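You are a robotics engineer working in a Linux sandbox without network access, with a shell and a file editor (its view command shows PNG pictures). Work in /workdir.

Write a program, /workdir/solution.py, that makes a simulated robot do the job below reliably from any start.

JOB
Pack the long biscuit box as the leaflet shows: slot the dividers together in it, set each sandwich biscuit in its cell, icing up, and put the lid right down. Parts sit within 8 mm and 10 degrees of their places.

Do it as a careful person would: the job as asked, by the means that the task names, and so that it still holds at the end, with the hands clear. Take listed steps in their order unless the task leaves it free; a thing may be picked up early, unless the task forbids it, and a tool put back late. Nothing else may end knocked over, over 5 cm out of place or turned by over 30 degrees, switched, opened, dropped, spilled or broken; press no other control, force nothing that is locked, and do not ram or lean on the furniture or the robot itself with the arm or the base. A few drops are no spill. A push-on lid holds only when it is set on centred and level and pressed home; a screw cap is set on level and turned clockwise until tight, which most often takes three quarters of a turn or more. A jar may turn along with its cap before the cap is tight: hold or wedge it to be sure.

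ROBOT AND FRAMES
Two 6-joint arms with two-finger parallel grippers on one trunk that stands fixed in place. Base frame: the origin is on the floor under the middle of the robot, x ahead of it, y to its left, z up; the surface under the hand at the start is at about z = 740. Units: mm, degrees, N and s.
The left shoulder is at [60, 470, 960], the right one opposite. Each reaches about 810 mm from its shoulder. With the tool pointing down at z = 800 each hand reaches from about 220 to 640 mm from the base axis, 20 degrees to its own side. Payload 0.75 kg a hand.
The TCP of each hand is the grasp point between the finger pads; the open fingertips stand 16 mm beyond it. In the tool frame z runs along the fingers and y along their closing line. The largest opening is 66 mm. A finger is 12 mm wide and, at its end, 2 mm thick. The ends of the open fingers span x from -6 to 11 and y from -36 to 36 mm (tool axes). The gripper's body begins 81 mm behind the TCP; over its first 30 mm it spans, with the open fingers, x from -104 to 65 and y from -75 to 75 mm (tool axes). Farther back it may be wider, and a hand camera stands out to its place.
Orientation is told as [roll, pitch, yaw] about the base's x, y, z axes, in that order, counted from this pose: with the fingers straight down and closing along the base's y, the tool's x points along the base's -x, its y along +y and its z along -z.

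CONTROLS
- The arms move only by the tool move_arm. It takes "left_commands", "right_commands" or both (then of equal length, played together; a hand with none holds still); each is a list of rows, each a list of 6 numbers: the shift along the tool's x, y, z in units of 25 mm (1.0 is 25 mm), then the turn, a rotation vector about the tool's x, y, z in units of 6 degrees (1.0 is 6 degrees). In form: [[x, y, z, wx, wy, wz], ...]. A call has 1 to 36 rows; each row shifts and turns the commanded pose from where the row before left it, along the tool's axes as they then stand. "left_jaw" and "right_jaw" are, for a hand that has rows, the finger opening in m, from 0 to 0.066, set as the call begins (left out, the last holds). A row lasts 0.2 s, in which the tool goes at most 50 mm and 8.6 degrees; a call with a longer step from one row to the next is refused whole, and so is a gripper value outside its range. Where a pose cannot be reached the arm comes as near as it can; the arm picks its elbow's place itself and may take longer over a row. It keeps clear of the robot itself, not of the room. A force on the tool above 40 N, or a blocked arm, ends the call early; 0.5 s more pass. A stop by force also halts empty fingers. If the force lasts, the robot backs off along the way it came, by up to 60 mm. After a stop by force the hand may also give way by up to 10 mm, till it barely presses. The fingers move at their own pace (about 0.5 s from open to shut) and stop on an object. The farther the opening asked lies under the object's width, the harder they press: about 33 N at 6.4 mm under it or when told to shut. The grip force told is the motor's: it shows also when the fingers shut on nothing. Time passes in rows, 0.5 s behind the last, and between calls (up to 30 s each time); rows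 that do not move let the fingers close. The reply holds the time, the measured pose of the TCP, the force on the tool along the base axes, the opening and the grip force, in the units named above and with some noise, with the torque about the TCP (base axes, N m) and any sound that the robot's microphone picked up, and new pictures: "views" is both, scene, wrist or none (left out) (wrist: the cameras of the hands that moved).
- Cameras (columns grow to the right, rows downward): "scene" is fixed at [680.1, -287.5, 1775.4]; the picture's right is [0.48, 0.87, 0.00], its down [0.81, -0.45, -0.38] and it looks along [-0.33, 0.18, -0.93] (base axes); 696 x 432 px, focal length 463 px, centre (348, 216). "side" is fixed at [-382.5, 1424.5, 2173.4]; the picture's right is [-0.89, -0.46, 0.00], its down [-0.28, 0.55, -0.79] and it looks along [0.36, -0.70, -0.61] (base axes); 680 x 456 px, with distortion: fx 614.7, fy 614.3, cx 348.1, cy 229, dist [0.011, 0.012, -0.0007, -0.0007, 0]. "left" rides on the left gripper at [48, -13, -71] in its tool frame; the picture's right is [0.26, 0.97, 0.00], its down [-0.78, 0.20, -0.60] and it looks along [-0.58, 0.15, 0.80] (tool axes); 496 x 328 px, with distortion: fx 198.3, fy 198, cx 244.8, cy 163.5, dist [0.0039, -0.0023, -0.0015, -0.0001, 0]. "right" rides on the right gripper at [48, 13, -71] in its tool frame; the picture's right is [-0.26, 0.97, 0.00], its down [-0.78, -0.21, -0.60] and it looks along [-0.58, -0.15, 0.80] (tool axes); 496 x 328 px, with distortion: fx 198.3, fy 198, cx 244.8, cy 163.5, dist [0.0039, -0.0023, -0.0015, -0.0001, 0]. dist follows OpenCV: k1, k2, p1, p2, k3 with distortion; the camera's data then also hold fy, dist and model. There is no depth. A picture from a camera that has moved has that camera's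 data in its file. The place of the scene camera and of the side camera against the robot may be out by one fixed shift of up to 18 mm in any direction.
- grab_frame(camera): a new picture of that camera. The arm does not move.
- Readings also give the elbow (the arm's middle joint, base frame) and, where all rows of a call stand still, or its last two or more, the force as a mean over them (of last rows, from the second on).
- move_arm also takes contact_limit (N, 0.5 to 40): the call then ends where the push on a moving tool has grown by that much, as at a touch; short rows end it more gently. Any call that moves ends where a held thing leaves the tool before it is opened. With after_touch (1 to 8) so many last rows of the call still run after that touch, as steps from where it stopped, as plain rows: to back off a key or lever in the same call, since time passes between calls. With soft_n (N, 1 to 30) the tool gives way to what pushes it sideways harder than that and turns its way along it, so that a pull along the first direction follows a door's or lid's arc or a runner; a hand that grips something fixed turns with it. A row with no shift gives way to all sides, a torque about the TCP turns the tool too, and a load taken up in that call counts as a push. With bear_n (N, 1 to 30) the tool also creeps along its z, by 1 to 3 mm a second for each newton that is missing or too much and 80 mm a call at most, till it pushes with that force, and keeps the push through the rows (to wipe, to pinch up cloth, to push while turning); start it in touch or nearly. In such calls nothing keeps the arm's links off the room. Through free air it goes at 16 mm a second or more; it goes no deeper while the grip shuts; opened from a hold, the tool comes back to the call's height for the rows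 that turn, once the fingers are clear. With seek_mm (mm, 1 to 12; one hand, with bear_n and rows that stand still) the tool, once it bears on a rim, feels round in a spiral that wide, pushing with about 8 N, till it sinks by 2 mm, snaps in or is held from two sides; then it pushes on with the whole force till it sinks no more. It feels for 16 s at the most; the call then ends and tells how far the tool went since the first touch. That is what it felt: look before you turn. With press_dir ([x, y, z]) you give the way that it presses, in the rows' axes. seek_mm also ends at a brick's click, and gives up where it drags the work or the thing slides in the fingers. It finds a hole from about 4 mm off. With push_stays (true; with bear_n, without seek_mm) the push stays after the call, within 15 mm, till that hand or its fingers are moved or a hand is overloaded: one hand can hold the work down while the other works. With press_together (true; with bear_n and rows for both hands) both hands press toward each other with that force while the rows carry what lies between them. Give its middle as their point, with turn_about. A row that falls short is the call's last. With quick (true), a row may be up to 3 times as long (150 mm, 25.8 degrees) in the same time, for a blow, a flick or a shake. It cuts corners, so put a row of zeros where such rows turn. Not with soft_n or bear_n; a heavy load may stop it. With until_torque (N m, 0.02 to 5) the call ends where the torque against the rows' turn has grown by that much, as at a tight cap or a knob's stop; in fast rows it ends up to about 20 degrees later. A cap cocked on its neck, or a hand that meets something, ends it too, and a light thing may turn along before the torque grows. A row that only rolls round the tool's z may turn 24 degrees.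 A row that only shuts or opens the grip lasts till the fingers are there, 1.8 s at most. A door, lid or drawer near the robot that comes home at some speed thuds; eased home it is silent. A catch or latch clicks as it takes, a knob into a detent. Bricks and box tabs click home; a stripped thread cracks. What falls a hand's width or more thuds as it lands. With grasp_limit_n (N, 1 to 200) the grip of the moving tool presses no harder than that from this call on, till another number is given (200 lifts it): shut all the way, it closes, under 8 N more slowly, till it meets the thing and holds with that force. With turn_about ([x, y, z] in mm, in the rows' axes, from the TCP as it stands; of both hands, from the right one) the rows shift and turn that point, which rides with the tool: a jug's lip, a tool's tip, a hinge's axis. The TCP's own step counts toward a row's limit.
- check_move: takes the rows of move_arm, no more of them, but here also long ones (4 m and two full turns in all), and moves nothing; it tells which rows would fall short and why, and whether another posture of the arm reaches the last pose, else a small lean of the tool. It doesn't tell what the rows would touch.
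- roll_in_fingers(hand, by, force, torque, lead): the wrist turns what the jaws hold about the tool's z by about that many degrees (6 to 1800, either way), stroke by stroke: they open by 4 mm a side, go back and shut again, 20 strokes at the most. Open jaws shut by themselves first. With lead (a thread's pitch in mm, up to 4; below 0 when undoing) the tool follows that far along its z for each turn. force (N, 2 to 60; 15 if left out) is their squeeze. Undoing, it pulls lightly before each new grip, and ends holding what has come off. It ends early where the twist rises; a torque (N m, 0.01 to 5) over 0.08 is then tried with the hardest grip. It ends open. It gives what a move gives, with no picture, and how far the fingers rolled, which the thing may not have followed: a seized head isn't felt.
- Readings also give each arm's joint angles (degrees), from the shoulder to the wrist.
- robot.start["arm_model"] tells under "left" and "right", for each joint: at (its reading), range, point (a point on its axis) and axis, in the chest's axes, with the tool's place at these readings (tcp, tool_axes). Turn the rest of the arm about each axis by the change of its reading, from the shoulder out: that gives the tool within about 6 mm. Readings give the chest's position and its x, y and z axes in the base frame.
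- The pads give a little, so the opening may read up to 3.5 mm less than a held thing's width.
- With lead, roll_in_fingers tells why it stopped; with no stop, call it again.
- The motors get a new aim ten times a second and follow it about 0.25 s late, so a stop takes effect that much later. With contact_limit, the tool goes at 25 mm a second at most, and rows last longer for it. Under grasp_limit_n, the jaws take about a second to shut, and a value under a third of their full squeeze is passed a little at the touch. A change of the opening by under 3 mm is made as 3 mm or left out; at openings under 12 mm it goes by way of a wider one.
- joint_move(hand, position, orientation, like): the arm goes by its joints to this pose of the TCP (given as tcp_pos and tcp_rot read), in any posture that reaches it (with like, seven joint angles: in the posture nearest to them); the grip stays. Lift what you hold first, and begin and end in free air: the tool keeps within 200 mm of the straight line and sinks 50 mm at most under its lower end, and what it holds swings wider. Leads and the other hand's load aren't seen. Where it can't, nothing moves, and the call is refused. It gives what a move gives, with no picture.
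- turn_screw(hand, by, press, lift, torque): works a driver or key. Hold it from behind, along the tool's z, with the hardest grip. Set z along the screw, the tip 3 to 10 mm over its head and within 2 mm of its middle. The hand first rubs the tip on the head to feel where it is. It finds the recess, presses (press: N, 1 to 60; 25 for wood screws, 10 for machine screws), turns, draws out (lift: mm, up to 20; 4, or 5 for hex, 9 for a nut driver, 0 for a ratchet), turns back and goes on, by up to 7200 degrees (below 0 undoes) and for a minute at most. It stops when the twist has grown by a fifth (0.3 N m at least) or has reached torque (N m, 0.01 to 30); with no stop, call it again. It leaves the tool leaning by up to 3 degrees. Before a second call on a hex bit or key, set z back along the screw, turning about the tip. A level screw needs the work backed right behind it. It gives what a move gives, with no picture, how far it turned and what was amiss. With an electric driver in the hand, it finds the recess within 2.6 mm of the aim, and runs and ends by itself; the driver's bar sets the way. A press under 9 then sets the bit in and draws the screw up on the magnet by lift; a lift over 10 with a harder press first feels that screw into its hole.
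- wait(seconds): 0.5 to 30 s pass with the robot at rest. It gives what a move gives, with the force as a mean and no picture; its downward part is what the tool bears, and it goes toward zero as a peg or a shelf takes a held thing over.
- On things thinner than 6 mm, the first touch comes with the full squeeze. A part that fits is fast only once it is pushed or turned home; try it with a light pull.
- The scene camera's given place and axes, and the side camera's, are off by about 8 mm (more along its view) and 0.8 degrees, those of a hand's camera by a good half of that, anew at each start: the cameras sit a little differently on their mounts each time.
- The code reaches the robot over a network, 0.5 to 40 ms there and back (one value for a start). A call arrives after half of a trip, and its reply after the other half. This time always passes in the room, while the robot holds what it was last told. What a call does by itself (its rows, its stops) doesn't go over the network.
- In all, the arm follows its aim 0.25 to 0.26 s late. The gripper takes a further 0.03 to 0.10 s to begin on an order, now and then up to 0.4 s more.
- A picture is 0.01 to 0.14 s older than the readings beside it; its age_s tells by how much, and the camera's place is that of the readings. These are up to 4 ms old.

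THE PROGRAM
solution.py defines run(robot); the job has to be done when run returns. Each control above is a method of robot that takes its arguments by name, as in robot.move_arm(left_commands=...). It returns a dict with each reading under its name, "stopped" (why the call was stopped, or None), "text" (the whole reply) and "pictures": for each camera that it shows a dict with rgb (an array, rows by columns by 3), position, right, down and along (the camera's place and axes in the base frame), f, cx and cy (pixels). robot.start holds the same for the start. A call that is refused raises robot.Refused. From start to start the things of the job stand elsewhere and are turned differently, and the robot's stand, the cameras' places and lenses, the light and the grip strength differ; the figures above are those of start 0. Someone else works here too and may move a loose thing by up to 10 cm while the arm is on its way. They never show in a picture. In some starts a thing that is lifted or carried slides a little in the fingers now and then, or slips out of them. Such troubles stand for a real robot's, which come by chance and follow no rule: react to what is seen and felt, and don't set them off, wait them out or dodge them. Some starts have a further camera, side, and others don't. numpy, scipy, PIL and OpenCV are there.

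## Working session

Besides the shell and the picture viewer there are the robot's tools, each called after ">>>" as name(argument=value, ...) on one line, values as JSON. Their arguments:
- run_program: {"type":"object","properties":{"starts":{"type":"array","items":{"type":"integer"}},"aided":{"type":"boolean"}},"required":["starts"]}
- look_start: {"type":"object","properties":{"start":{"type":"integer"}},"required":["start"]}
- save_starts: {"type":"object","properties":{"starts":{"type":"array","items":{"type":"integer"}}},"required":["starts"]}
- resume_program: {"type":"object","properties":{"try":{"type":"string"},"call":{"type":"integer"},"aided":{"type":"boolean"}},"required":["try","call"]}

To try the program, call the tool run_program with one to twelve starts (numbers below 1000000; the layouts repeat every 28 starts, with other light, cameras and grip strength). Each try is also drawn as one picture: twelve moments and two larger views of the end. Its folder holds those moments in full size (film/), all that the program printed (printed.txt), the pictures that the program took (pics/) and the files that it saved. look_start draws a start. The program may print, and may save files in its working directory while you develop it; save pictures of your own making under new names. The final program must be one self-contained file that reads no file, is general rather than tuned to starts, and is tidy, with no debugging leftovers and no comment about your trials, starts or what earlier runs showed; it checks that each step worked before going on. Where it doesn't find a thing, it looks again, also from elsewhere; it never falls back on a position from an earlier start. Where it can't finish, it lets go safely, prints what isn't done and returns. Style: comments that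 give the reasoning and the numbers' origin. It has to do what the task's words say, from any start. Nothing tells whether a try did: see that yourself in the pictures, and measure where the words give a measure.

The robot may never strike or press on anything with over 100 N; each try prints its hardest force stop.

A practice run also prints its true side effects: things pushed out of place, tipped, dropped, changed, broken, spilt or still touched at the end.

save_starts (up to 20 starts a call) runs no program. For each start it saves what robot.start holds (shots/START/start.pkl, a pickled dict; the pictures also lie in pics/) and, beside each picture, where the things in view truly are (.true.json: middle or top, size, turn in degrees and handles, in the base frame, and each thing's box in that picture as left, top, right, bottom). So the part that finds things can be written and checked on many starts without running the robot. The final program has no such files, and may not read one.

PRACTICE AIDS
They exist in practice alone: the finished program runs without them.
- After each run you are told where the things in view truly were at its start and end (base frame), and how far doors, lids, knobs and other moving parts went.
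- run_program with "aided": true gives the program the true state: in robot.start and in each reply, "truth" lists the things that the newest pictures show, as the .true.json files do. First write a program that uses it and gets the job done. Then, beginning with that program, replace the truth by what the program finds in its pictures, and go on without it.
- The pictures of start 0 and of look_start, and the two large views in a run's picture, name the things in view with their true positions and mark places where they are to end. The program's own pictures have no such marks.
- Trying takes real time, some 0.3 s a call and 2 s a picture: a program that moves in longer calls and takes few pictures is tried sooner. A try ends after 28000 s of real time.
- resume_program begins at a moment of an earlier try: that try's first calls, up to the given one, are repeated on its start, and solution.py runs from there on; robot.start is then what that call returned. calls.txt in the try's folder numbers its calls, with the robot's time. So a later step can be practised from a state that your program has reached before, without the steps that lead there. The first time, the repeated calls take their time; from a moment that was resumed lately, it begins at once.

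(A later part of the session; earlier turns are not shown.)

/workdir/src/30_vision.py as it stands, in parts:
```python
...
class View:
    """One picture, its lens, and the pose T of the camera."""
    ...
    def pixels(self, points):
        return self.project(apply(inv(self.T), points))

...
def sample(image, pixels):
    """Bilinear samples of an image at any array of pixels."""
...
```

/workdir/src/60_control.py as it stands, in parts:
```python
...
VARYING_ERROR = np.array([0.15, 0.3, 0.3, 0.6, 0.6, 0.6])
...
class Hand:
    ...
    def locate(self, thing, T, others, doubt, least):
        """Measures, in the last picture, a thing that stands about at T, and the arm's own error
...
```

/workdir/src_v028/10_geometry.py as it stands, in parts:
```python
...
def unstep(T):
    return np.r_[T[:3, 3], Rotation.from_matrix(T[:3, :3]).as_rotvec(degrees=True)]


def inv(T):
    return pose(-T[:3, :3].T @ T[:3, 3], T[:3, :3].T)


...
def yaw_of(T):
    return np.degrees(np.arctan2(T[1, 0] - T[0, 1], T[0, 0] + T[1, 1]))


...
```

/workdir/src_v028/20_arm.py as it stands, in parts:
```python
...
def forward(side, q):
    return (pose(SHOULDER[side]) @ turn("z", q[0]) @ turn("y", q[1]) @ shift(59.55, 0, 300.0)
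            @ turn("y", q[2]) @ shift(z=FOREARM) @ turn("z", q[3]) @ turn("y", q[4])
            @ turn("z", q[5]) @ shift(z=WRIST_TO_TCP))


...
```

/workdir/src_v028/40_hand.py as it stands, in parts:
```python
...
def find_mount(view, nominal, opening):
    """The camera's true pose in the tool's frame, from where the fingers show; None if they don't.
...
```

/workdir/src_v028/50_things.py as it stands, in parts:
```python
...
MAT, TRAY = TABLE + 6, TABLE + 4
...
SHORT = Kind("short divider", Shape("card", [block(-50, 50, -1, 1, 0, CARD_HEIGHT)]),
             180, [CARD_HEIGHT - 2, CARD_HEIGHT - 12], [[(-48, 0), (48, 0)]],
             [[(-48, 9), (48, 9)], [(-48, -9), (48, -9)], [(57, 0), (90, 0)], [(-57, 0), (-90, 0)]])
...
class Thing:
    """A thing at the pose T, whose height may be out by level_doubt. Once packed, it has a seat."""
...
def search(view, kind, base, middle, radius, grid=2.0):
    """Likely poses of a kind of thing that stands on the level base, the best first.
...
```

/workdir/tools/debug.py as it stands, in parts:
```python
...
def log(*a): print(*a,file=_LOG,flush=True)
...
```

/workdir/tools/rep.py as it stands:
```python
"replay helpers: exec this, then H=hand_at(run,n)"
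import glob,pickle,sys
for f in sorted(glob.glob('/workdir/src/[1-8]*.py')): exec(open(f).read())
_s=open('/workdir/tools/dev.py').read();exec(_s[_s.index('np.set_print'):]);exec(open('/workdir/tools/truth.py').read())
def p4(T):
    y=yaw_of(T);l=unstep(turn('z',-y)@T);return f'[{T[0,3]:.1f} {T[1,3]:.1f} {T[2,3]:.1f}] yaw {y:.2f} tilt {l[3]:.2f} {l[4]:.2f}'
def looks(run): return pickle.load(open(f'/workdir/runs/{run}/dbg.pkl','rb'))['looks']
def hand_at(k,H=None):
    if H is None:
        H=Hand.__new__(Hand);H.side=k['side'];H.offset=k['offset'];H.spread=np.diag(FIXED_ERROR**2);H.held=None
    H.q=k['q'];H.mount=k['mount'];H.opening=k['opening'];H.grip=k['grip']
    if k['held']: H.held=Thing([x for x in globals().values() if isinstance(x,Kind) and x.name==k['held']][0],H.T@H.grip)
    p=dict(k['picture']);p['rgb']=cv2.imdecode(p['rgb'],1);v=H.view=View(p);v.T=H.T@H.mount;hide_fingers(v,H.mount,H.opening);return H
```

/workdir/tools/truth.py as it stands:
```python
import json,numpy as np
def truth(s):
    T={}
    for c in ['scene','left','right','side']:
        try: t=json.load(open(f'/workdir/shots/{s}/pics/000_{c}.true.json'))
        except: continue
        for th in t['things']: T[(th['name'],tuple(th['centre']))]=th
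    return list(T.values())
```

View /workdir/v/a.png

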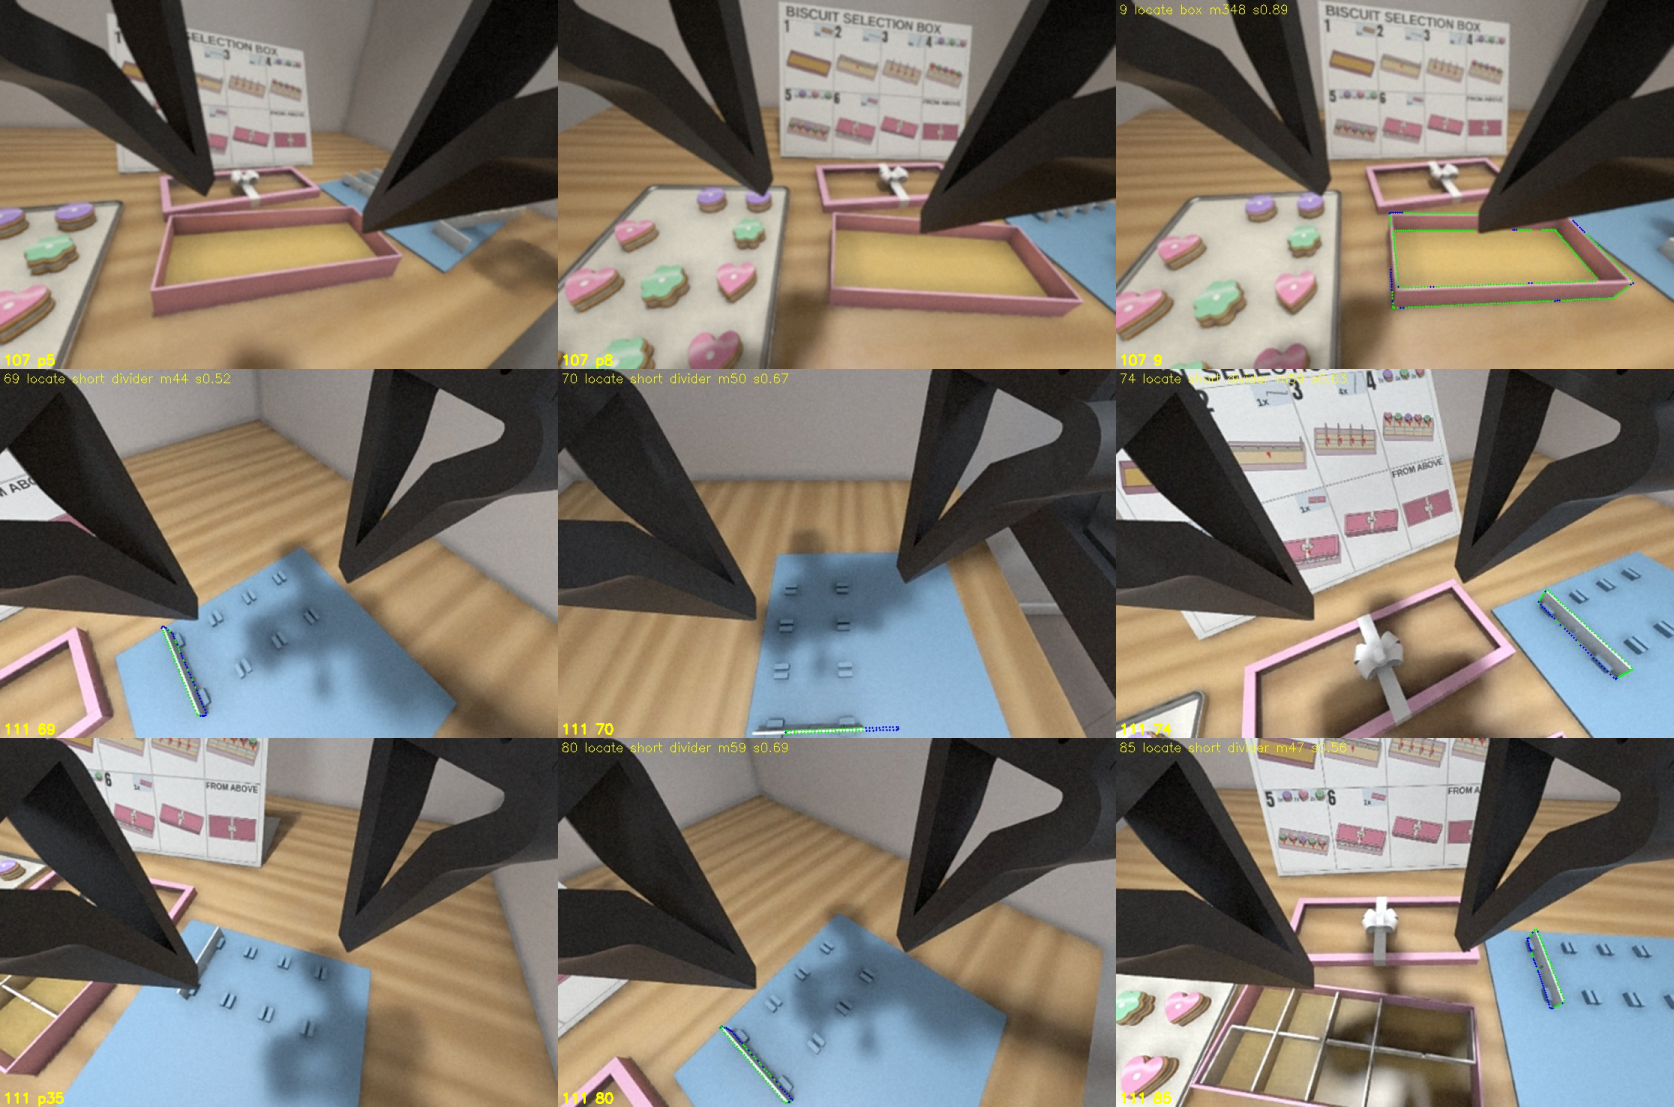

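```bash
cd /workdir && python3 - <<'E'
exec(open('/workdir/tools/rep.py').read())
L=looks('029_start107')
print([k['mount'] is not None for k in L if k['side']=='left'][:18])
for n in (5,6,8,9,11,21,24):
    k=L[n-1];p=dict(k['picture']);p['rgb']=cv2.imdecode(p['rgb'],1);v=View(p)
    read=forward('left',k['q']);m,s=find_mount(v,inv(read)@v.T,k['opening']);print(n,round(s,2),unstep(inv(inv(read)@v.T)@m).round(1))
import os
for run in sorted(r for r in os.listdir('/workdir/runs') if r[:3] in('028','029')):
    L=looks(run);o=[]
    for side in('right','left'):
        ks=[k for k in L if k['side']==side];o.append(next(i for i,k in enumerate(ks) if k['mount'] is not None))
        k=ks[0];p=dict(k['picture']);p['rgb']=cv2.imdecode(p['rgb'],1);v=View(p);read=forward(side,k['q']);m,s=find_mount(v,inv(read)@v.T,k['opening'])
        o.append((round(s,2),unstep(inv(m)@ks[-1]['mount']).round(1)[:3].tolist() if s<.7 else ''))
    print(run[-3:],o)
E
```

```text
[True, True, True, True, True, True, True, True, True, True, True, True, True, True, True, True, True, True]
5 1.0 [-0.6 -7.   6.7  0.1 -0.1  0.1]
6 1.0 [-0.9 -7.   6.1  0.1 -0.1  0. ]
8 1.0 [-0.6 -6.8  6.5  0.1 -0.1  0.1]
9 1.0 [-0.7 -7.   6.3  0.1 -0.1  0. ]
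11 1.0 [-0.5 -7.3  5.8  0.1 -0.1  0.1]
21 0.97 [-0.5 -6.5  6.5  0.  -0.1  0.1]
24 0.93 [-0.8 -6.4  6.1  0.1 -0.1  0.1]
t58 [0, (1.0, ''), 0, (1.0, '')]
t60 [0, (0.96, ''), 0, (1.0, '')]
t61 [0, (1.0, ''), 0, (0.94, '')]
t67 [0, (1.0, ''), 0, (1.0, '')]
t69 [0, (0.99, ''), 0, (1.0, '')]
t70 [0, (1.0, ''), 0, (0.99, '')]
t71 [0, (0.97, ''), 0, (1.0, '')]
t73 [0, (1.0, ''), 0, (1.0, '')]
t74 [0, (1.0, ''), 0, (1.0, '')]
t77 [0, (1.0, ''), 0, (1.0, '')]
t78 [0, (0.96, ''), 0, (0.96, '')]
t80 [0, (1.0, ''), 0, (1.0, '')]
100 [0, (1.0, ''), 0, (1.0, '')]
104 [0, (1.0, ''), 0, (1.0, '')]
107 [0, (1.0, ''), 0, (1.0, '')]
109 [0, (1.0, ''), 0, (1.0, '')]
110 [0, (1.0, ''), 0, (0.99, '')]
111 [0, (0.99, ''), 0, (1.0, '')]
t87 [0, (1.0, ''), 0, (1.0, '')]
t90 [0, (1.0, ''), 0, (1.0, '')]
t91 [0, (0.99, ''), 0, (0.99, '')]
t92 [0, (1.0, ''), 0, (0.99, '')]
t94 [0, (0.96, ''), 0, (1.0, '')]
t96 [0, (1.0, ''), 0, (1.0, '')]
```

```bash
cd /workdir && python3 - <<'E'
exec(open('/workdir/tools/rep.py').read())
_f=fit_outline;F=[]
def fit_outline(*a,**k): F.append(_f(*a,**k));return F[-1]
L=looks('029_start111')
for n in list(range(34,46))+[60,63,64,65,66,69]:
    H=hand_at(L[n-1]);o=[]
    for sc,T in search(H.view,SHORT,MAT,(460,-330),220)[:4]:
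        if sc<.4: continue
        H=hand_at(L[n-1]);H.spread=np.diag(VARYING_ERROR**2);t=Thing(SHORT,T);H.locate(t,T,[],(25,25,.5,10),0);o.append(f'sc{sc:.2f} {t.T[:2,3].round()} {yaw_of(t.T):.0f} s{F[-1].share:.2f}')
    print(n,o)
H=hand_at(L[40]);v=H.view
for z in (-8,-4,0,3,6,10,16,22): c=sample(v.rgb,v.pixels(np.array([[470,-333,746.+z]])))[0];print(z,c.round(),np.log((c[[0,2]]+4)/(c[1]+4)).round(2))
E
```

```text
34 ['sc0.81 [ 474. -331.] 2 s0.55', 'sc0.75 [ 493. -330.] 2 s0.52', 'sc0.50 [ 465. -269.] 2 s0.63']
35 ['sc0.88 [ 360. -167.] 88 s0.44', 'sc0.46 [ 474. -329.] 2 s0.61']
36 ['sc0.98 [ 474. -332.] 2 s0.99', 'sc0.47 [ 543. -485.] -88 s0.51']
37 ['sc0.80 [ 475. -331.] 2 s0.69', 'sc0.47 [ 284. -468.] -88 s0.47']
38 ['sc0.55 [ 545. -511.] -88 s0.49', 'sc0.50 [ 544. -464.] -88 s0.42', 'sc0.45 [ 540. -380.] -88 s0.42', 'sc0.42 [ 539. -328.] -88 s0.45']
39 ['sc0.55 [ 356. -179.] -92 s0.71', 'sc0.55 [ 276. -500.] -88 s0.42', 'sc0.53 [ 275. -477.] -88 s0.44', 'sc0.44 [ 273. -423.] -88 s0.41']
40 ['sc0.77 [ 362. -166.] 87 s0.84', 'sc0.55 [ 286. -487.] -88 s0.41']
41 ['sc0.63 [ 475. -331.] 1 s0.63', 'sc0.46 [ 514. -248.] 6 s0.33']
42 ['sc0.49 [ 483. -336.] 1 s0.54', 'sc0.47 [ 377. -128.] -2 s0.58']
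43 ['sc0.58 [ 484. -122.] -26 s0.32', 'sc0.57 [ 299. -110.] -92 s0.30', 'sc0.46 [ 362. -176.] 87 s0.69', 'sc0.43 [ 360. -226.] -3 s0.69']
44 []
45 ['sc0.44 [ 337. -133.] -92 s0.41', 'sc0.42 [ 363. -186.] -82 s0.38']
60 ['sc0.82 [ 476. -331.] 2 s0.64', 'sc0.80 [ 426. -333.] 2 s0.66', 'sc0.44 [ 502. -272.] 20 s0.27']
63 ['sc0.43 [ 471. -331.] 2 s0.69']
64 ['sc0.70 [ 362. -157.] 88 s0.81', 'sc0.68 [ 476. -331.] 2 s0.56', 'sc0.43 [ 463. -256.] 1 s0.50']
65 ['sc0.59 [ 475. -330.] 2 s0.59', 'sc0.56 [ 458. -166.] 84 s0.22', 'sc0.51 [ 459. -113.] -84 s0.35', 'sc0.46 [ 468. -208.] -84 s0.31']
66 ['sc0.53 [ 375. -127.] -3 s0.66', 'sc0.40 [ 442. -115.] -92 s0.44', 'sc0.40 [ 276. -386.] -88 s0.43']
69 ['sc0.45 [ 424. -243.] 1 s0.46', 'sc0.43 [ 390. -224.] -26 s0.24', 'sc0.41 [ 480. -335.] 1 s0.77']
-8 [104. 146. 180.] [-0.32  0.21]
-4 [104. 139. 171.] [-0.28  0.2 ]
0 [ 80. 100. 118.] [-0.21  0.16]
3 [ 85.  95. 104.] [-0.1   0.09]
6 [ 96. 104. 113.] [-0.08  0.09]
10 [108. 115. 126.] [-0.06  0.08]
16 [118. 126. 138.] [-0.06  0.09]
22 [175. 185. 193.] [-0.06  0.04]
```

```bash
cd /workdir && ls && wc -l src/*.py && cat src/10_geometry.py src/20_arm.py src/50_things.py
```

```text
__pycache__
pics
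runs
shots
solution.py
src
src_old1
src_v027
src_v028
start0
tools
v
   88 src/10_geometry.py
   35 src/20_arm.py
  272 src/30_vision.py
   51 src/40_hand.py
  125 src/50_things.py
  256 src/60_control.py
  315 src/70_table.py
  336 src/80_job.py
   66 src/90_run.py
 1544 total
import copy
import itertools

import cv2
import numpy as np
from scipy.linalg import block_diag
from scipy.spatial import ConvexHull
from scipy.spatial.transform import Rotation

# ---------------------------------------------------------------------------------------------
# Poses are 4 x 4 matrices, lengths are in mm and angles in degrees.
# ---------------------------------------------------------------------------------------------

TABLE = 740.0


def pose(position=(0, 0, 0), rotation=None):
    T = np.eye(4)
    T[:3, 3] = position
    if rotation is not None:
        T[:3, :3] = rotation
    return T


def turn(axis, degrees):
    """A turn about the axis 'x', 'y' or 'z'."""
    c, s = np.cos(np.radians(degrees)), np.sin(np.radians(degrees))
    i, j = {"x": (1, 2), "y": (2, 0), "z": (0, 1)}[axis]
    T = np.eye(4)
    T[i, i], T[i, j], T[j, i], T[j, j] = c, -s, s, c
    return T


def shift(x=0.0, y=0.0, z=0.0):
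    return pose((x, y, z))


def flat(x, y, z, yaw):
    """The pose of a thing that stands upright."""
    return shift(x, y, z) @ turn("z", yaw)


def step(v):
    """A shift v[:3] together with a rotation vector v[3:]."""
    return pose(v[:3], cv2.Rodrigues(np.radians(np.array(v[3:], float)))[0])


def about(point, T):
    """The turn T, made about a point."""
    return pose(point) @ T @ inv(pose(point))


def unstep(T):
    return np.r_[T[:3, 3], Rotation.from_matrix(T[:3, :3]).as_rotvec(degrees=True)]


def inv(T):
    return pose(-T[:3, :3].T @ T[:3, 3], T[:3, :3].T)


def apply(T, points):
    return np.asarray(points, float) @ T[:3, :3].T + T[:3, 3]


def yaw_of(T):
    return np.degrees(np.arctan2(T[1, 0] - T[0, 1], T[0, 0] + T[1, 1]))


def tilt_of(T):
    return np.degrees(np.arccos(np.clip(T[2, 2], -1, 1)))


def wrap(angle, period=360.0):
    return (angle + period / 2) % period - period / 2


def norm(v):
    return np.linalg.norm(v, axis=-1)


def apart(A, B):
    """The distance between two poses as seen from above."""
    return norm(A[:2, 3] - B[:2, 3])


# Fingers straight down and closing along y, the hand's camera on the robot's side.
DOWN = np.diag([-1.0, 1.0, -1.0, 1.0])

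# ---------------------------------------------------------------------------------------------
# The arm, from robot.start["arm_model"]: waist, shoulder, elbow and a three-axis wrist.
# ---------------------------------------------------------------------------------------------

SHOULDER = {"left": np.array([60.0, 470.0, 960.0]), "right": np.array([60.0, -470.0, 960.0])}
UPPER_ARM = np.hypot(59.55, 300.0)
ELBOW_CRANK = np.degrees(np.arctan2(59.55, 300.0))
FOREARM = 300.0
WRIST_TO_TCP = 199.8


def forward(side, q):
    return (pose(SHOULDER[side]) @ turn("z", q[0]) @ turn("y", q[1]) @ shift(59.55, 0, 300.0)
            @ turn("y", q[2]) @ shift(z=FOREARM) @ turn("z", q[3]) @ turn("y", q[4])
            @ turn("z", q[5]) @ shift(z=WRIST_TO_TCP))


def stretch(side, T):
    """The distance from the shoulder to the wrist; the arm is straight at 606."""
    return norm(T[:3, 3] - WRIST_TO_TCP * T[:3, 2] - SHOULDER[side])


def joints(side, T):
    """The joint angles for a tool pose, elbow up; beyond reach, those of the straight arm."""
    wrist = T[:3, 3] - WRIST_TO_TCP * T[:3, 2] - SHOULDER[side]
    d = np.clip(norm(wrist), 100.0, UPPER_ARM + FOREARM - 0.01)
    waist = np.degrees(np.arctan2(wrist[1], wrist[0]))
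    lean = np.degrees(np.arctan2(norm(wrist[:2]), wrist[2]))
    upper = lean - np.degrees(np.arccos((UPPER_ARM ** 2 + d * d - FOREARM ** 2) / (2 * UPPER_ARM * d)))
    fore = lean + np.degrees(np.arccos((FOREARM ** 2 + d * d - UPPER_ARM ** 2) / (2 * FOREARM * d)))
    M = (turn("z", waist) @ turn("y", fore)).T @ T
    hand = np.degrees([np.arctan2(M[1, 2], M[0, 2]), np.arccos(np.clip(M[2, 2], -1, 1)),
                       np.arctan2(M[2, 1], -M[2, 0])])
    return np.r_[waist, upper - ELBOW_CRANK, fore - upper + ELBOW_CRANK, hand]

# ---------------------------------------------------------------------------------------------
# The things, as measured in the hands' cameras. Each has its origin under its middle, with z up,
# y along the box and x toward the box's back.
# ---------------------------------------------------------------------------------------------

RIM, FLOOR = 34.4, 3.6
CARD_HEIGHT = 26.0
PITCH = 52.0
LID_HEIGHT = 18.5
BISCUIT_HEIGHT = 20.5
MAT, TRAY = TABLE + 6, TABLE + 4


def frame(half_width, half_length, breadth, bottom, inner_bottom, top):
    """Four mitred walls."""
    corners = [(1, 1), (1, -1), (-1, -1), (-1, 1)]
    return [np.array([(sx * (half_width - inward), sy * (half_length - inward), z)
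                      for sx, sy in (corners[i], corners[i - 1])
                      for inward, z in ((0, bottom), (0, top), (breadth, inner_bottom), (breadth, top))])
            for i in range(4)]


def ring(half_width, half_length):
    return [(sx * half_width, sy * half_length) for sx, sy in ((1, 1), (1, -1), (-1, -1), (-1, 1), (1, 1))]


class Kind:
    """What one sort of thing looks like, and the turn (period) that leaves it the same.

    For search(), its colour shows at the heights levels along the lines on, and not along the
    lines off.
    """

    def __init__(self, name, shape, period, levels, on, off):
        self.name, self.shape, self.period = name, shape, period
        self.levels, self.on, self.off = levels, on, off
        self.radius = norm(shape.corners[:, :2]).max()


def biscuit_kind(name, colour, period, radius):
    """A biscuit is known by its icing, whose radius is given over the angle from the back."""
    angles = np.arange(-177.5, 180, 5)
    rim = np.c_[np.cos(np.radians(angles)), np.sin(np.radians(angles)), 0 * angles] * radius(angles)[:, None]
    tangents = np.roll(rim, -1, axis=0) - np.roll(rim, 1, axis=0)
    tangents /= norm(tangents)[:, None]
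    top = np.array([0, 0, BISCUIT_HEIGHT])
    # The baked part stands out by 1.3 mm round the icing.
    body = np.vstack([1.07 * rim[::6], 1.07 * rim[::6] + top])
    shape = Contour(colour, body, rim + top, tangents, rim + top + np.cross((0, 0, 1), tangents))
    loop = np.vstack([rim, rim[:1]])[:, :2]
    return Kind(name, shape, period, [BISCUIT_HEIGHT], [0.4 * loop, 0.75 * loop], [1.35 * loop])


BOX = Kind("box", Shape("pink", frame(53.5, 131.5, 2.5, 0, FLOOR, RIM)), 180, [RIM - 2, RIM - 16],
           [ring(52, 130)], [ring(42, 120), ring(62, 140)])
RIBBON = [block(-57, 57, -8, 8, LID_HEIGHT, LID_HEIGHT + 1), block(-19, 19, -25, 25, LID_HEIGHT, LID_HEIGHT + 15)]
LID = Kind("lid", Shape("pink", frame(57, 135, 2, 0, 0, LID_HEIGHT)
                        + frame(57, 135, 10.3, LID_HEIGHT - 1.5, LID_HEIGHT - 1.5, LID_HEIGHT), RIBBON),
           180, [LID_HEIGHT], [ring(52, 130)], [ring(36, 114), ring(68, 146)])
ZIGZAG = np.array([(-50, 127), (0, 127), (0, -127), (50, -127)])
LONG = Kind("long divider", Shape("card", [block(-1, 1, -128, 128, 0, CARD_HEIGHT),
                                           block(-50, 0, 126, 128, 0, CARD_HEIGHT),
                                           block(0, 50, -128, -126, 0, CARD_HEIGHT)]),
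            180, [CARD_HEIGHT - 2, CARD_HEIGHT - 12], [ZIGZAG], [ZIGZAG + 9, ZIGZAG - 9])
SHORT = Kind("short divider", Shape("card", [block(-50, 50, -1, 1, 0, CARD_HEIGHT)]),
             180, [CARD_HEIGHT - 2, CARD_HEIGHT - 12], [[(-48, 0), (48, 0)]],
             [[(-48, 9), (48, 9)], [(-48, -9), (48, -9)], [(57, 0), (90, 0)], [(-57, 0), (-90, 0)]])
HEART = biscuit_kind("heart", "rose", 360, lambda a: np.interp(
    np.abs(a), np.arange(0, 181, 10), [10.0, 12.0, 16.2, 18.9, 20.5, 21.1, 20.6, 19.4, 17.9, 16.3, 14.8,
                                       13.7, 13.05, 12.8, 12.8, 13.2, 13.9, 15.2, 16.8]))
FLOWER = biscuit_kind("flower", "green", 60, lambda a: 14.65 + 3.55 * np.abs(np.sin(np.radians(3 * a))) ** 1.4)
ROUND = biscuit_kind("round biscuit", "lilac", 30, lambda a: 17.4 + 0.33 * np.cos(np.radians(12 * a)))
BISCUITS = HEART, FLOWER, ROUND


def breadth(kind, tool):
    """The width of a thing along the closing line of a tool pose on it."""
    return np.ptp(apply(inv(tool), kind.shape.corners)[:, 1])


class Thing:
    """A thing at the pose T, whose height may be out by level_doubt. Once packed, it has a seat."""

    def __init__(self, kind, T, level_doubt=0.5):
        self.kind, self.T, self.level_doubt, self.seat = kind, T, level_doubt, None


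def facing(kind, T, yaw):
    """Of the poses in which a thing looks just as at T, the one turned nearest to yaw."""
    return T @ turn("z", yaw + wrap(yaw_of(T) - yaw, kind.period) - yaw_of(T))


def search(view, kind, base, middle, radius, grid=2.0):
    """Likely poses of a kind of thing that stands on the level base, the best first.

    The picture is laid flat at each of the kind's levels. Only over the thing's footprint does
    its colour show at all of them, and that map is matched with the footprint at every turn.
    """
    half = int((kind.radius + 45) / grid)
    steps = np.arange(-2 * (half + int(radius / grid)), 2 * (half + int(radius / grid)) + 1) * grid / 2
    x, y = np.meshgrid(middle[0] + steps, middle[1] + steps, indexing="ij")
    pixels = [view.pixels(np.stack([x, y, 0 * x + base + z], axis=-1)) for z in kind.levels]
    seen = np.all([view.shows(p) for p in pixels], axis=0).astype(np.float32)
    colour = np.min([sample(view.share(kind.shape.colour), p) for p in pixels], axis=0) * seen
    slack = 3 if kind.radius < 30 else 5
    maps = cv2.dilate(colour, np.ones((slack, slack), np.uint8))[::2, ::2], colour[::2, ::2]
    seen = np.ascontiguousarray(seen[::2, ::2])
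    yaws = np.arange(0, kind.period, min(np.degrees(4.0 / kind.radius), 10)) - kind.period / 2
    best, best_yaw = -1.0, 0.0
    for yaw in yaws:
        means = []
        for lines, image in zip((kind.on, kind.off), maps):
            stencil = np.zeros((2 * half + 1, 2 * half + 1), np.float32)
            cv2.polylines(stencil, [np.round((np.array(line) @ turn("z", yaw)[:2, :2].T / grid + half)[:, ::-1])
                                    .astype(np.int32) for line in lines], False, 1.0)
            total, visible = (cv2.matchTemplate(np.ascontiguousarray(m), stencil / stencil.sum(), cv2.TM_CCORR)
                              for m in (image * seen, seen))
            # A thing that is partly out of sight is judged by the part that shows.
            means.append(total / np.maximum(visible, 0.6))
        score = means[0] - 1.5 * means[1]
        best, best_yaw = np.maximum(best, score), np.where(score > best, yaw, best_yaw)
    peaks = np.argwhere((best == cv2.dilate(best, np.ones((21, 21), np.uint8))) & (best > 0.15))
    found = [(best[i, j], flat(x[2 * (i + half), 0], y[0, 2 * (j + half)], base, best_yaw[i, j])) for i, j in peaks]
    return sorted(found, key=lambda f: -f[0])
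```

```bash
cd /workdir && cat src/60_control.py
```

```text
# ---------------------------------------------------------------------------------------------
# Moving and looking with one arm.
# ---------------------------------------------------------------------------------------------

FULL_STRETCH = 604.0
JOINT_RANGE = np.array([(-175, 175), (-104, 70), (2, 178), (-175, 175), (-105, 126), (-175, 175)])
PARK = {"left": flat(300, 420, 960, 0) @ DOWN, "right": flat(320, -440, 960, 0) @ DOWN}
# The robot keeps knuckles and camera off its own bench, which check_move puts at x = 171.
BENCH_EDGE, BENCH_TOP = 176.0, 865.0
HAND_CORNERS = [(x, y, -30) for x in (-25, 25) for y in (-59, 59)] + [(65, -20, -81), (65, 20, -81)]
# Friction lets each joint trail its aim by about this much, either way, and the arm sags. At the
# shoulder both grow with the reach; these are the values at 480 mm.
TRAIL = np.array([0.2, 0.72, 0.4, 0.12, 0.12, 0.28])
SAG = np.array([0.0, -1.0, -0.4, 0.0, -0.1, 0.0])
LEAST_STEP = np.array([0.05, 0.1, 0.1, 0.15, 0.15, 0.15])
# The true joint angles differ from the read ones by a fixed part and a part that varies with the
# posture (standard deviations, degrees).
FIXED_ERROR = np.array([0.7, 0.7, 0.7, 3.0, 3.0, 3.0])
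VARYING_ERROR = np.array([0.15, 0.3, 0.3, 0.6, 0.6, 0.6])


class Trouble(Exception):
    """A step didn't work."""


def between(side, A, B, part):
    """A pose on the way from A to B. The wrist goes straight, so it stays within reach, and the
    hand turns the way round that the last joint allows."""
    wrists, yaws, leans = [], [], []
    for T in (A, B):
        q = joints(side, T)
        wrists.append(T[:3, 3] - WRIST_TO_TCP * T[:3, 2])
        yaws.append(q[0] - q[5] + wrap(yaw_of(T @ DOWN) - q[0] + q[5]))
        leans.append(unstep(turn("z", -yaws[-1]) @ T @ DOWN) * (0, 0, 0, 1, 1, 1))
    wrist, yaw, lean, height = ((1 - part) * a + part * b for a, b in (wrists, yaws, leans, (A[2, 3], B[2, 3])))
    T = turn("z", yaw) @ step(lean) @ DOWN
    T[:3, 3] = *(wrist + WRIST_TO_TCP * T[:3, 2])[:2], height
    return T


class Hand:
    """One arm. Poses given to it and told by it are true ones, as far as it has learnt them."""

    def __init__(self, robot, side):
        self.robot, self.side = robot, side
        self.unlearn()
        self.sag = SAG
        self.mount = self.view = None
        self.held = self.grip = self.width = self.source = None
        # Rows count from the commanded pose, which no reading tells; this move makes it known.
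        self.note(robot.joint_move(hand=side, position=PARK[side][:3, 3].tolist(), orientation=[0, 0, 0],
                                   like=robot.start[side + "_joint angles"]))
        self.aim = joints(side, PARK[side])

    def unlearn(self):
        """Knows nothing yet of the joints' error: its fixed part, its present value and its spread."""
        self.fixed, self.offset, self.spread, self.seen_at = None, np.zeros(6), np.diag(FIXED_ERROR ** 2), None

    def note(self, reply):
        self.reply = reply
        angles = Rotation.from_euler("xyz", reply[self.side + "_tcp_rot"], degrees=True)
        self.read = pose(reply[self.side + "_tcp_pos"], angles.as_matrix()) @ DOWN
        self.q = joints(self.side, self.read)
        self.opening = reply[self.side + "_opening"]

    @property
    def T(self):
        return forward(self.side, self.q + self.offset)

    def reaches(self, T, margin=0.0):
        """Whether the arm can take a pose, with a margin in mm or, at most of the joints, in degrees."""
        q, corners = joints(self.side, T), apply(T, HAND_CORNERS)
        spare = 2 + margin * np.array([1, 0.2, 1, 1, 1, 1])
        return (stretch(self.side, T) < FULL_STRETCH - margin and q[4] > 5
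                and ((corners[:, 0] > BENCH_EDGE + margin) | (corners[:, 2] > BENCH_TOP + margin)).all()
                and (np.abs(q - JOINT_RANGE.mean(axis=1)) < np.ptp(JOINT_RANGE, axis=1) / 2 - spare).all())

    def load(self, T):
        return np.array([1, apart(T, pose(SHOULDER[self.side])) / 480, 1, 1, 1, 1])

    def idle(self):
        """The aim at which the arm rests where it is."""
        return self.q + self.load(self.read) * self.sag

    def play(self, aims, jaw=None, **options):
        """Sends a row for each of these joint aims. Tells whether they all ran."""
        rows = []
        for a, b in zip([self.aim] + aims, aims):
            whole = unstep(inv(forward(self.side, a)) @ forward(self.side, b))
            parts = np.linspace(0, 1, int(max(norm(whole[:3]) / 48, norm(whole[3:]) / 8)) + 2)
            poses = [forward(self.side, a + part * (b - a)) for part in parts]
            rows += [(unstep(inv(A) @ B) / (25, 25, 25, 6, 6, 6)).tolist() for A, B in zip(poses, poses[1:])]
        if jaw is not None:
            options[self.side + "_jaw"] = jaw / 1000
        for first in range(0, len(rows), 36):
            self.note(self.robot.move_arm(**{self.side + "_commands": rows[first:first + 36]}, **options))
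            if self.reply["stopped"]:
                # The robot then aims to stay where it has got to.
                self.aim = self.idle()
                return False
        self.aim = aims[-1]
        return True

    def move(self, *goals, pace=30.0, touching=False, jaw=None):
        """Goes through the goals at up to pace mm a row, each joint aimed ahead by its trail."""
        path, A = [], self.T
        for B in goals:
            if not self.reaches(B):
                raise Trouble(f"the {self.side} arm can't reach {B[:3, 3].round()}")
            probe = [between(self.side, A, B, part) for part in np.linspace(0, 1, 13)]
            moves = np.array([unstep(inv(a) @ b) for a, b in zip(probe, probe[1:])])
            rows = 12 * max(norm(moves[:, :3]).max() / pace, norm(moves[:, 3:]).max() / min(pace / 4, 6.0))
            parts = np.linspace(0, 1, int(rows) + 2)[1:]
            if B is goals[-1]:
                # A joint that is eased to rest ends the same way behind its aim each time.
                parts = np.r_[parts[:-1], 1 - parts[0] * np.array([0.4, 0.12, 0.0])]
            path += [between(self.side, A, B, part) for part in parts]
            A = B
        track = np.array([self.q] + [joints(self.side, T) - self.offset for T in path])
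        ways = np.zeros_like(track)
        for j in range(6):
            # Between its turning points a joint goes one way. One that has next to no way to go is
            # aimed at the middle of its play, where it stays put.
            steps = np.diff(track[:, j])
            turns = np.r_[0, np.flatnonzero(steps[1:] * steps[:-1] <= 0) + 1, len(steps)]
            for a, b in zip(turns, turns[1:]):
                if abs(track[b, j] - track[a, j]) > LEAST_STEP[j]:
                    ways[a + 1:b + 1, j] = np.sign(steps[a])
        done = self.play([q + self.load(T) * (self.sag + way * TRAIL) for q, way, T in zip(track[1:], ways[1:], path)], jaw)
        if done and not touching:
            # Each move ends with a millimetre or so of chance error, so only part of a miss is learnt.
            self.sag = np.clip(self.sag + 0.3 * (track[-1] - self.q), SAG - 1, SAG + 1)
            done = norm(self.T[:3, 3] - A[:3, 3]) < 15
        return done

    def settle(self, T, within, points=((0, 0, TIP),), tries=6):
        """Comes down on T again and again, till some points of the tool rest close enough to their places.

        A small step alone would stick or overshoot; a run-up from above repeats to half a millimetre.
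        """
        for _ in range(tries):
            miss = apply(self.T, points) - apply(T, points)
            if norm(miss[:, :2]).max() < within and np.abs(miss[:, 2]).max() < 2 * within + 0.3:
                break
            self.move(shift(z=5) @ T, T, pace=2.5)

    def relax(self):
        """Aims each joint within its friction of where it is, so that the arm presses on nothing."""
        play = 0.7 * self.load(self.read) * TRAIL
        self.play([np.clip(self.aim, self.idle() - play, self.idle() + play)])

    def wait(self, seconds):
        self.note(self.robot.wait(seconds=seconds))

    def set_jaw(self, opening, **options):
        self.play([self.aim] * 2, opening, **options)

    def shut(self, force):
        """Shuts the fingers, and waits till they have come to rest."""
        for _ in range(4):
            before = self.opening
            self.set_jaw(0.0, grasp_limit_n=force)
            if abs(self.opening - before) < 0.5:
                break

    def holds(self):
        return self.opening > 0.5 * self.width

    def strain(self, T):
        """How awkward a pose is: near full stretch, near the end of the roll, or with the wrist
        straight, where its two rolls work against each other."""
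        if not self.reaches(T, 7):
            return np.inf
        q = joints(self.side, T)
        return ((max(stretch(self.side, T) - 545, 0) / 25) ** 2 + (q[5] / 130) ** 4 + (q[3] / 70) ** 2
                + (max(30 - q[4], 0) / 10) ** 2)

    def look(self):
        """A new picture. What was learnt of the arm's error in another posture fades."""
        self.play([self.aim], views="wrist")
        view = self.view = View(self.reply["pictures"][self.side])
        if self.mount is None:
            mount, share = find_mount(view, inv(self.read) @ view.T, self.opening)
            if share < 0.7:
                return None
            self.mount = mount
        if self.seen_at is not None:
            keep = np.exp(-norm(self.q - self.seen_at) / 30)
            if self.fixed is not None:
                self.offset = self.fixed + keep * (self.offset - self.fixed)
                self.spread = keep ** 2 * self.spread[:6, :6]
            self.spread[:6, :6] += np.diag(2 * (1 - keep ** 2) * VARYING_ERROR ** 2 + 0.03 ** 2)
        self.seen_at = self.q
        view.T = self.T @ self.mount
        hide_fingers(view, self.mount, self.opening)
        return view

    def locate(self, thing, T, others, doubt, least):
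        """Measures, in the last picture, a thing that stands about at T, and the arm's own error
        with it. doubt tells how far its x, y, z and yaw may be out; None goes on from the last
        measurement of a thing that has stayed put. Tells whether the least share of it showed."""
        prior = self.spread if doubt is None else block_diag(self.spread[:6, :6], np.diag(doubt) ** 2)
        root = np.linalg.cholesky(prior)
        # Close up, the box's own walls may not fix its place along them; the dividers' tops do.
        cards = [other for other in others if thing.kind is BOX and other.seat is not None and other.kind in (LONG, SHORT)]
        matched = [(thing.kind.shape, thing.T)] + [(card.kind.shape.crest(), card.T) for card in cards]
        passive = [(other.kind.shape, other.T) for other in others if other not in cards]

        def seen(v, shapes):
            x = root @ v
            U = inv(forward(self.side, self.q + self.offset + x[:6]) @ self.mount) @ T @ flat(*x[6:]) @ inv(thing.T)
            return [(shape, U @ place) for shape, place in shapes]

        def covers(v):
            return seen(v, passive) + ([(self.held.kind.shape, inv(self.mount) @ self.grip)] if self.held else [])

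        reaches = (20, 14, 9, 5, 3, 2) if thing.kind.radius > 30 else (14, 9, 5, 3, 2)
        fit = None
        # A long thing's sides fit well even where its ends don't, so a poor fit is tried from farther along.
        for along in (0, -16, 16) if thing.kind.radius > 100 and doubt is not None else (0,):
            if fit is None or fit.share < 0.8:
                trial = fit_outline(self.view, lambda v: seen(v, matched), np.ones(10), covers, reaches,
                                    np.linalg.solve(root, along * np.eye(10)[7]))
                fit = trial if fit is None or trial.share > fit.share + 0.05 else fit
        # A fit that has to bend the arm by over 4.5 standard deviations lies on the wrong edges.
        if fit.share < least or fit.matched < 25 or norm(fit.x[:10 if doubt is None else 6]) > 4.5:
            return False
        x = root @ fit.x
        self.spread = root @ np.linalg.inv(np.eye(10) + fit.information) @ root.T
        self.offset = self.offset + x[:6]
        self.view.T = self.T @ self.mount
        thing.T = T @ flat(*x[6:])
        return True

    def locate_held(self, others, doubt):
        """Measures, in the last picture, how the held thing sits in the fingers. doubt is the play
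        that a grip leaves it; in case it has slid, a much wider play is tried as well."""
        covers = [(other.kind.shape, inv(self.view.T) @ other.T) for other in others]
        kind = self.held.kind
        # A biscuit is soft: it shows as narrow as the opening, and a little longer for that.
        narrow = min(self.opening / breadth(kind, inv(self.grip)), 1) if kind in BISCUITS else 1
        squash = about(self.grip[:3, 3] * (1, 0, 1), np.diag([narrow ** -0.3, narrow, 1, 1]))

        def grip(x):
            return about((0, 0, TIP), step(x)) @ self.grip

        near, far = (fit_outline(self.view, lambda x: [(kind.shape, inv(self.mount) @ squash @ grip(x))],
                                 np.multiply(doubt, wider), lambda x: covers, reaches)
                     for wider, reaches in ((1, (12, 8, 5, 3, 2)), (4, (30, 24, 18, 12, 8, 5, 3, 2))))
        fit = far if far.share > max(near.share + 0.15, 0.6) and far.matched > near.matched + 3 else near
        # Much of the outline may be lost in the hand's shadow or against a like colour.
        if fit.share < 0.3 or fit.matched < 8:
            return False
        self.grip = grip(fit.x)
        self.held.T = self.T @ self.grip
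        return True
```

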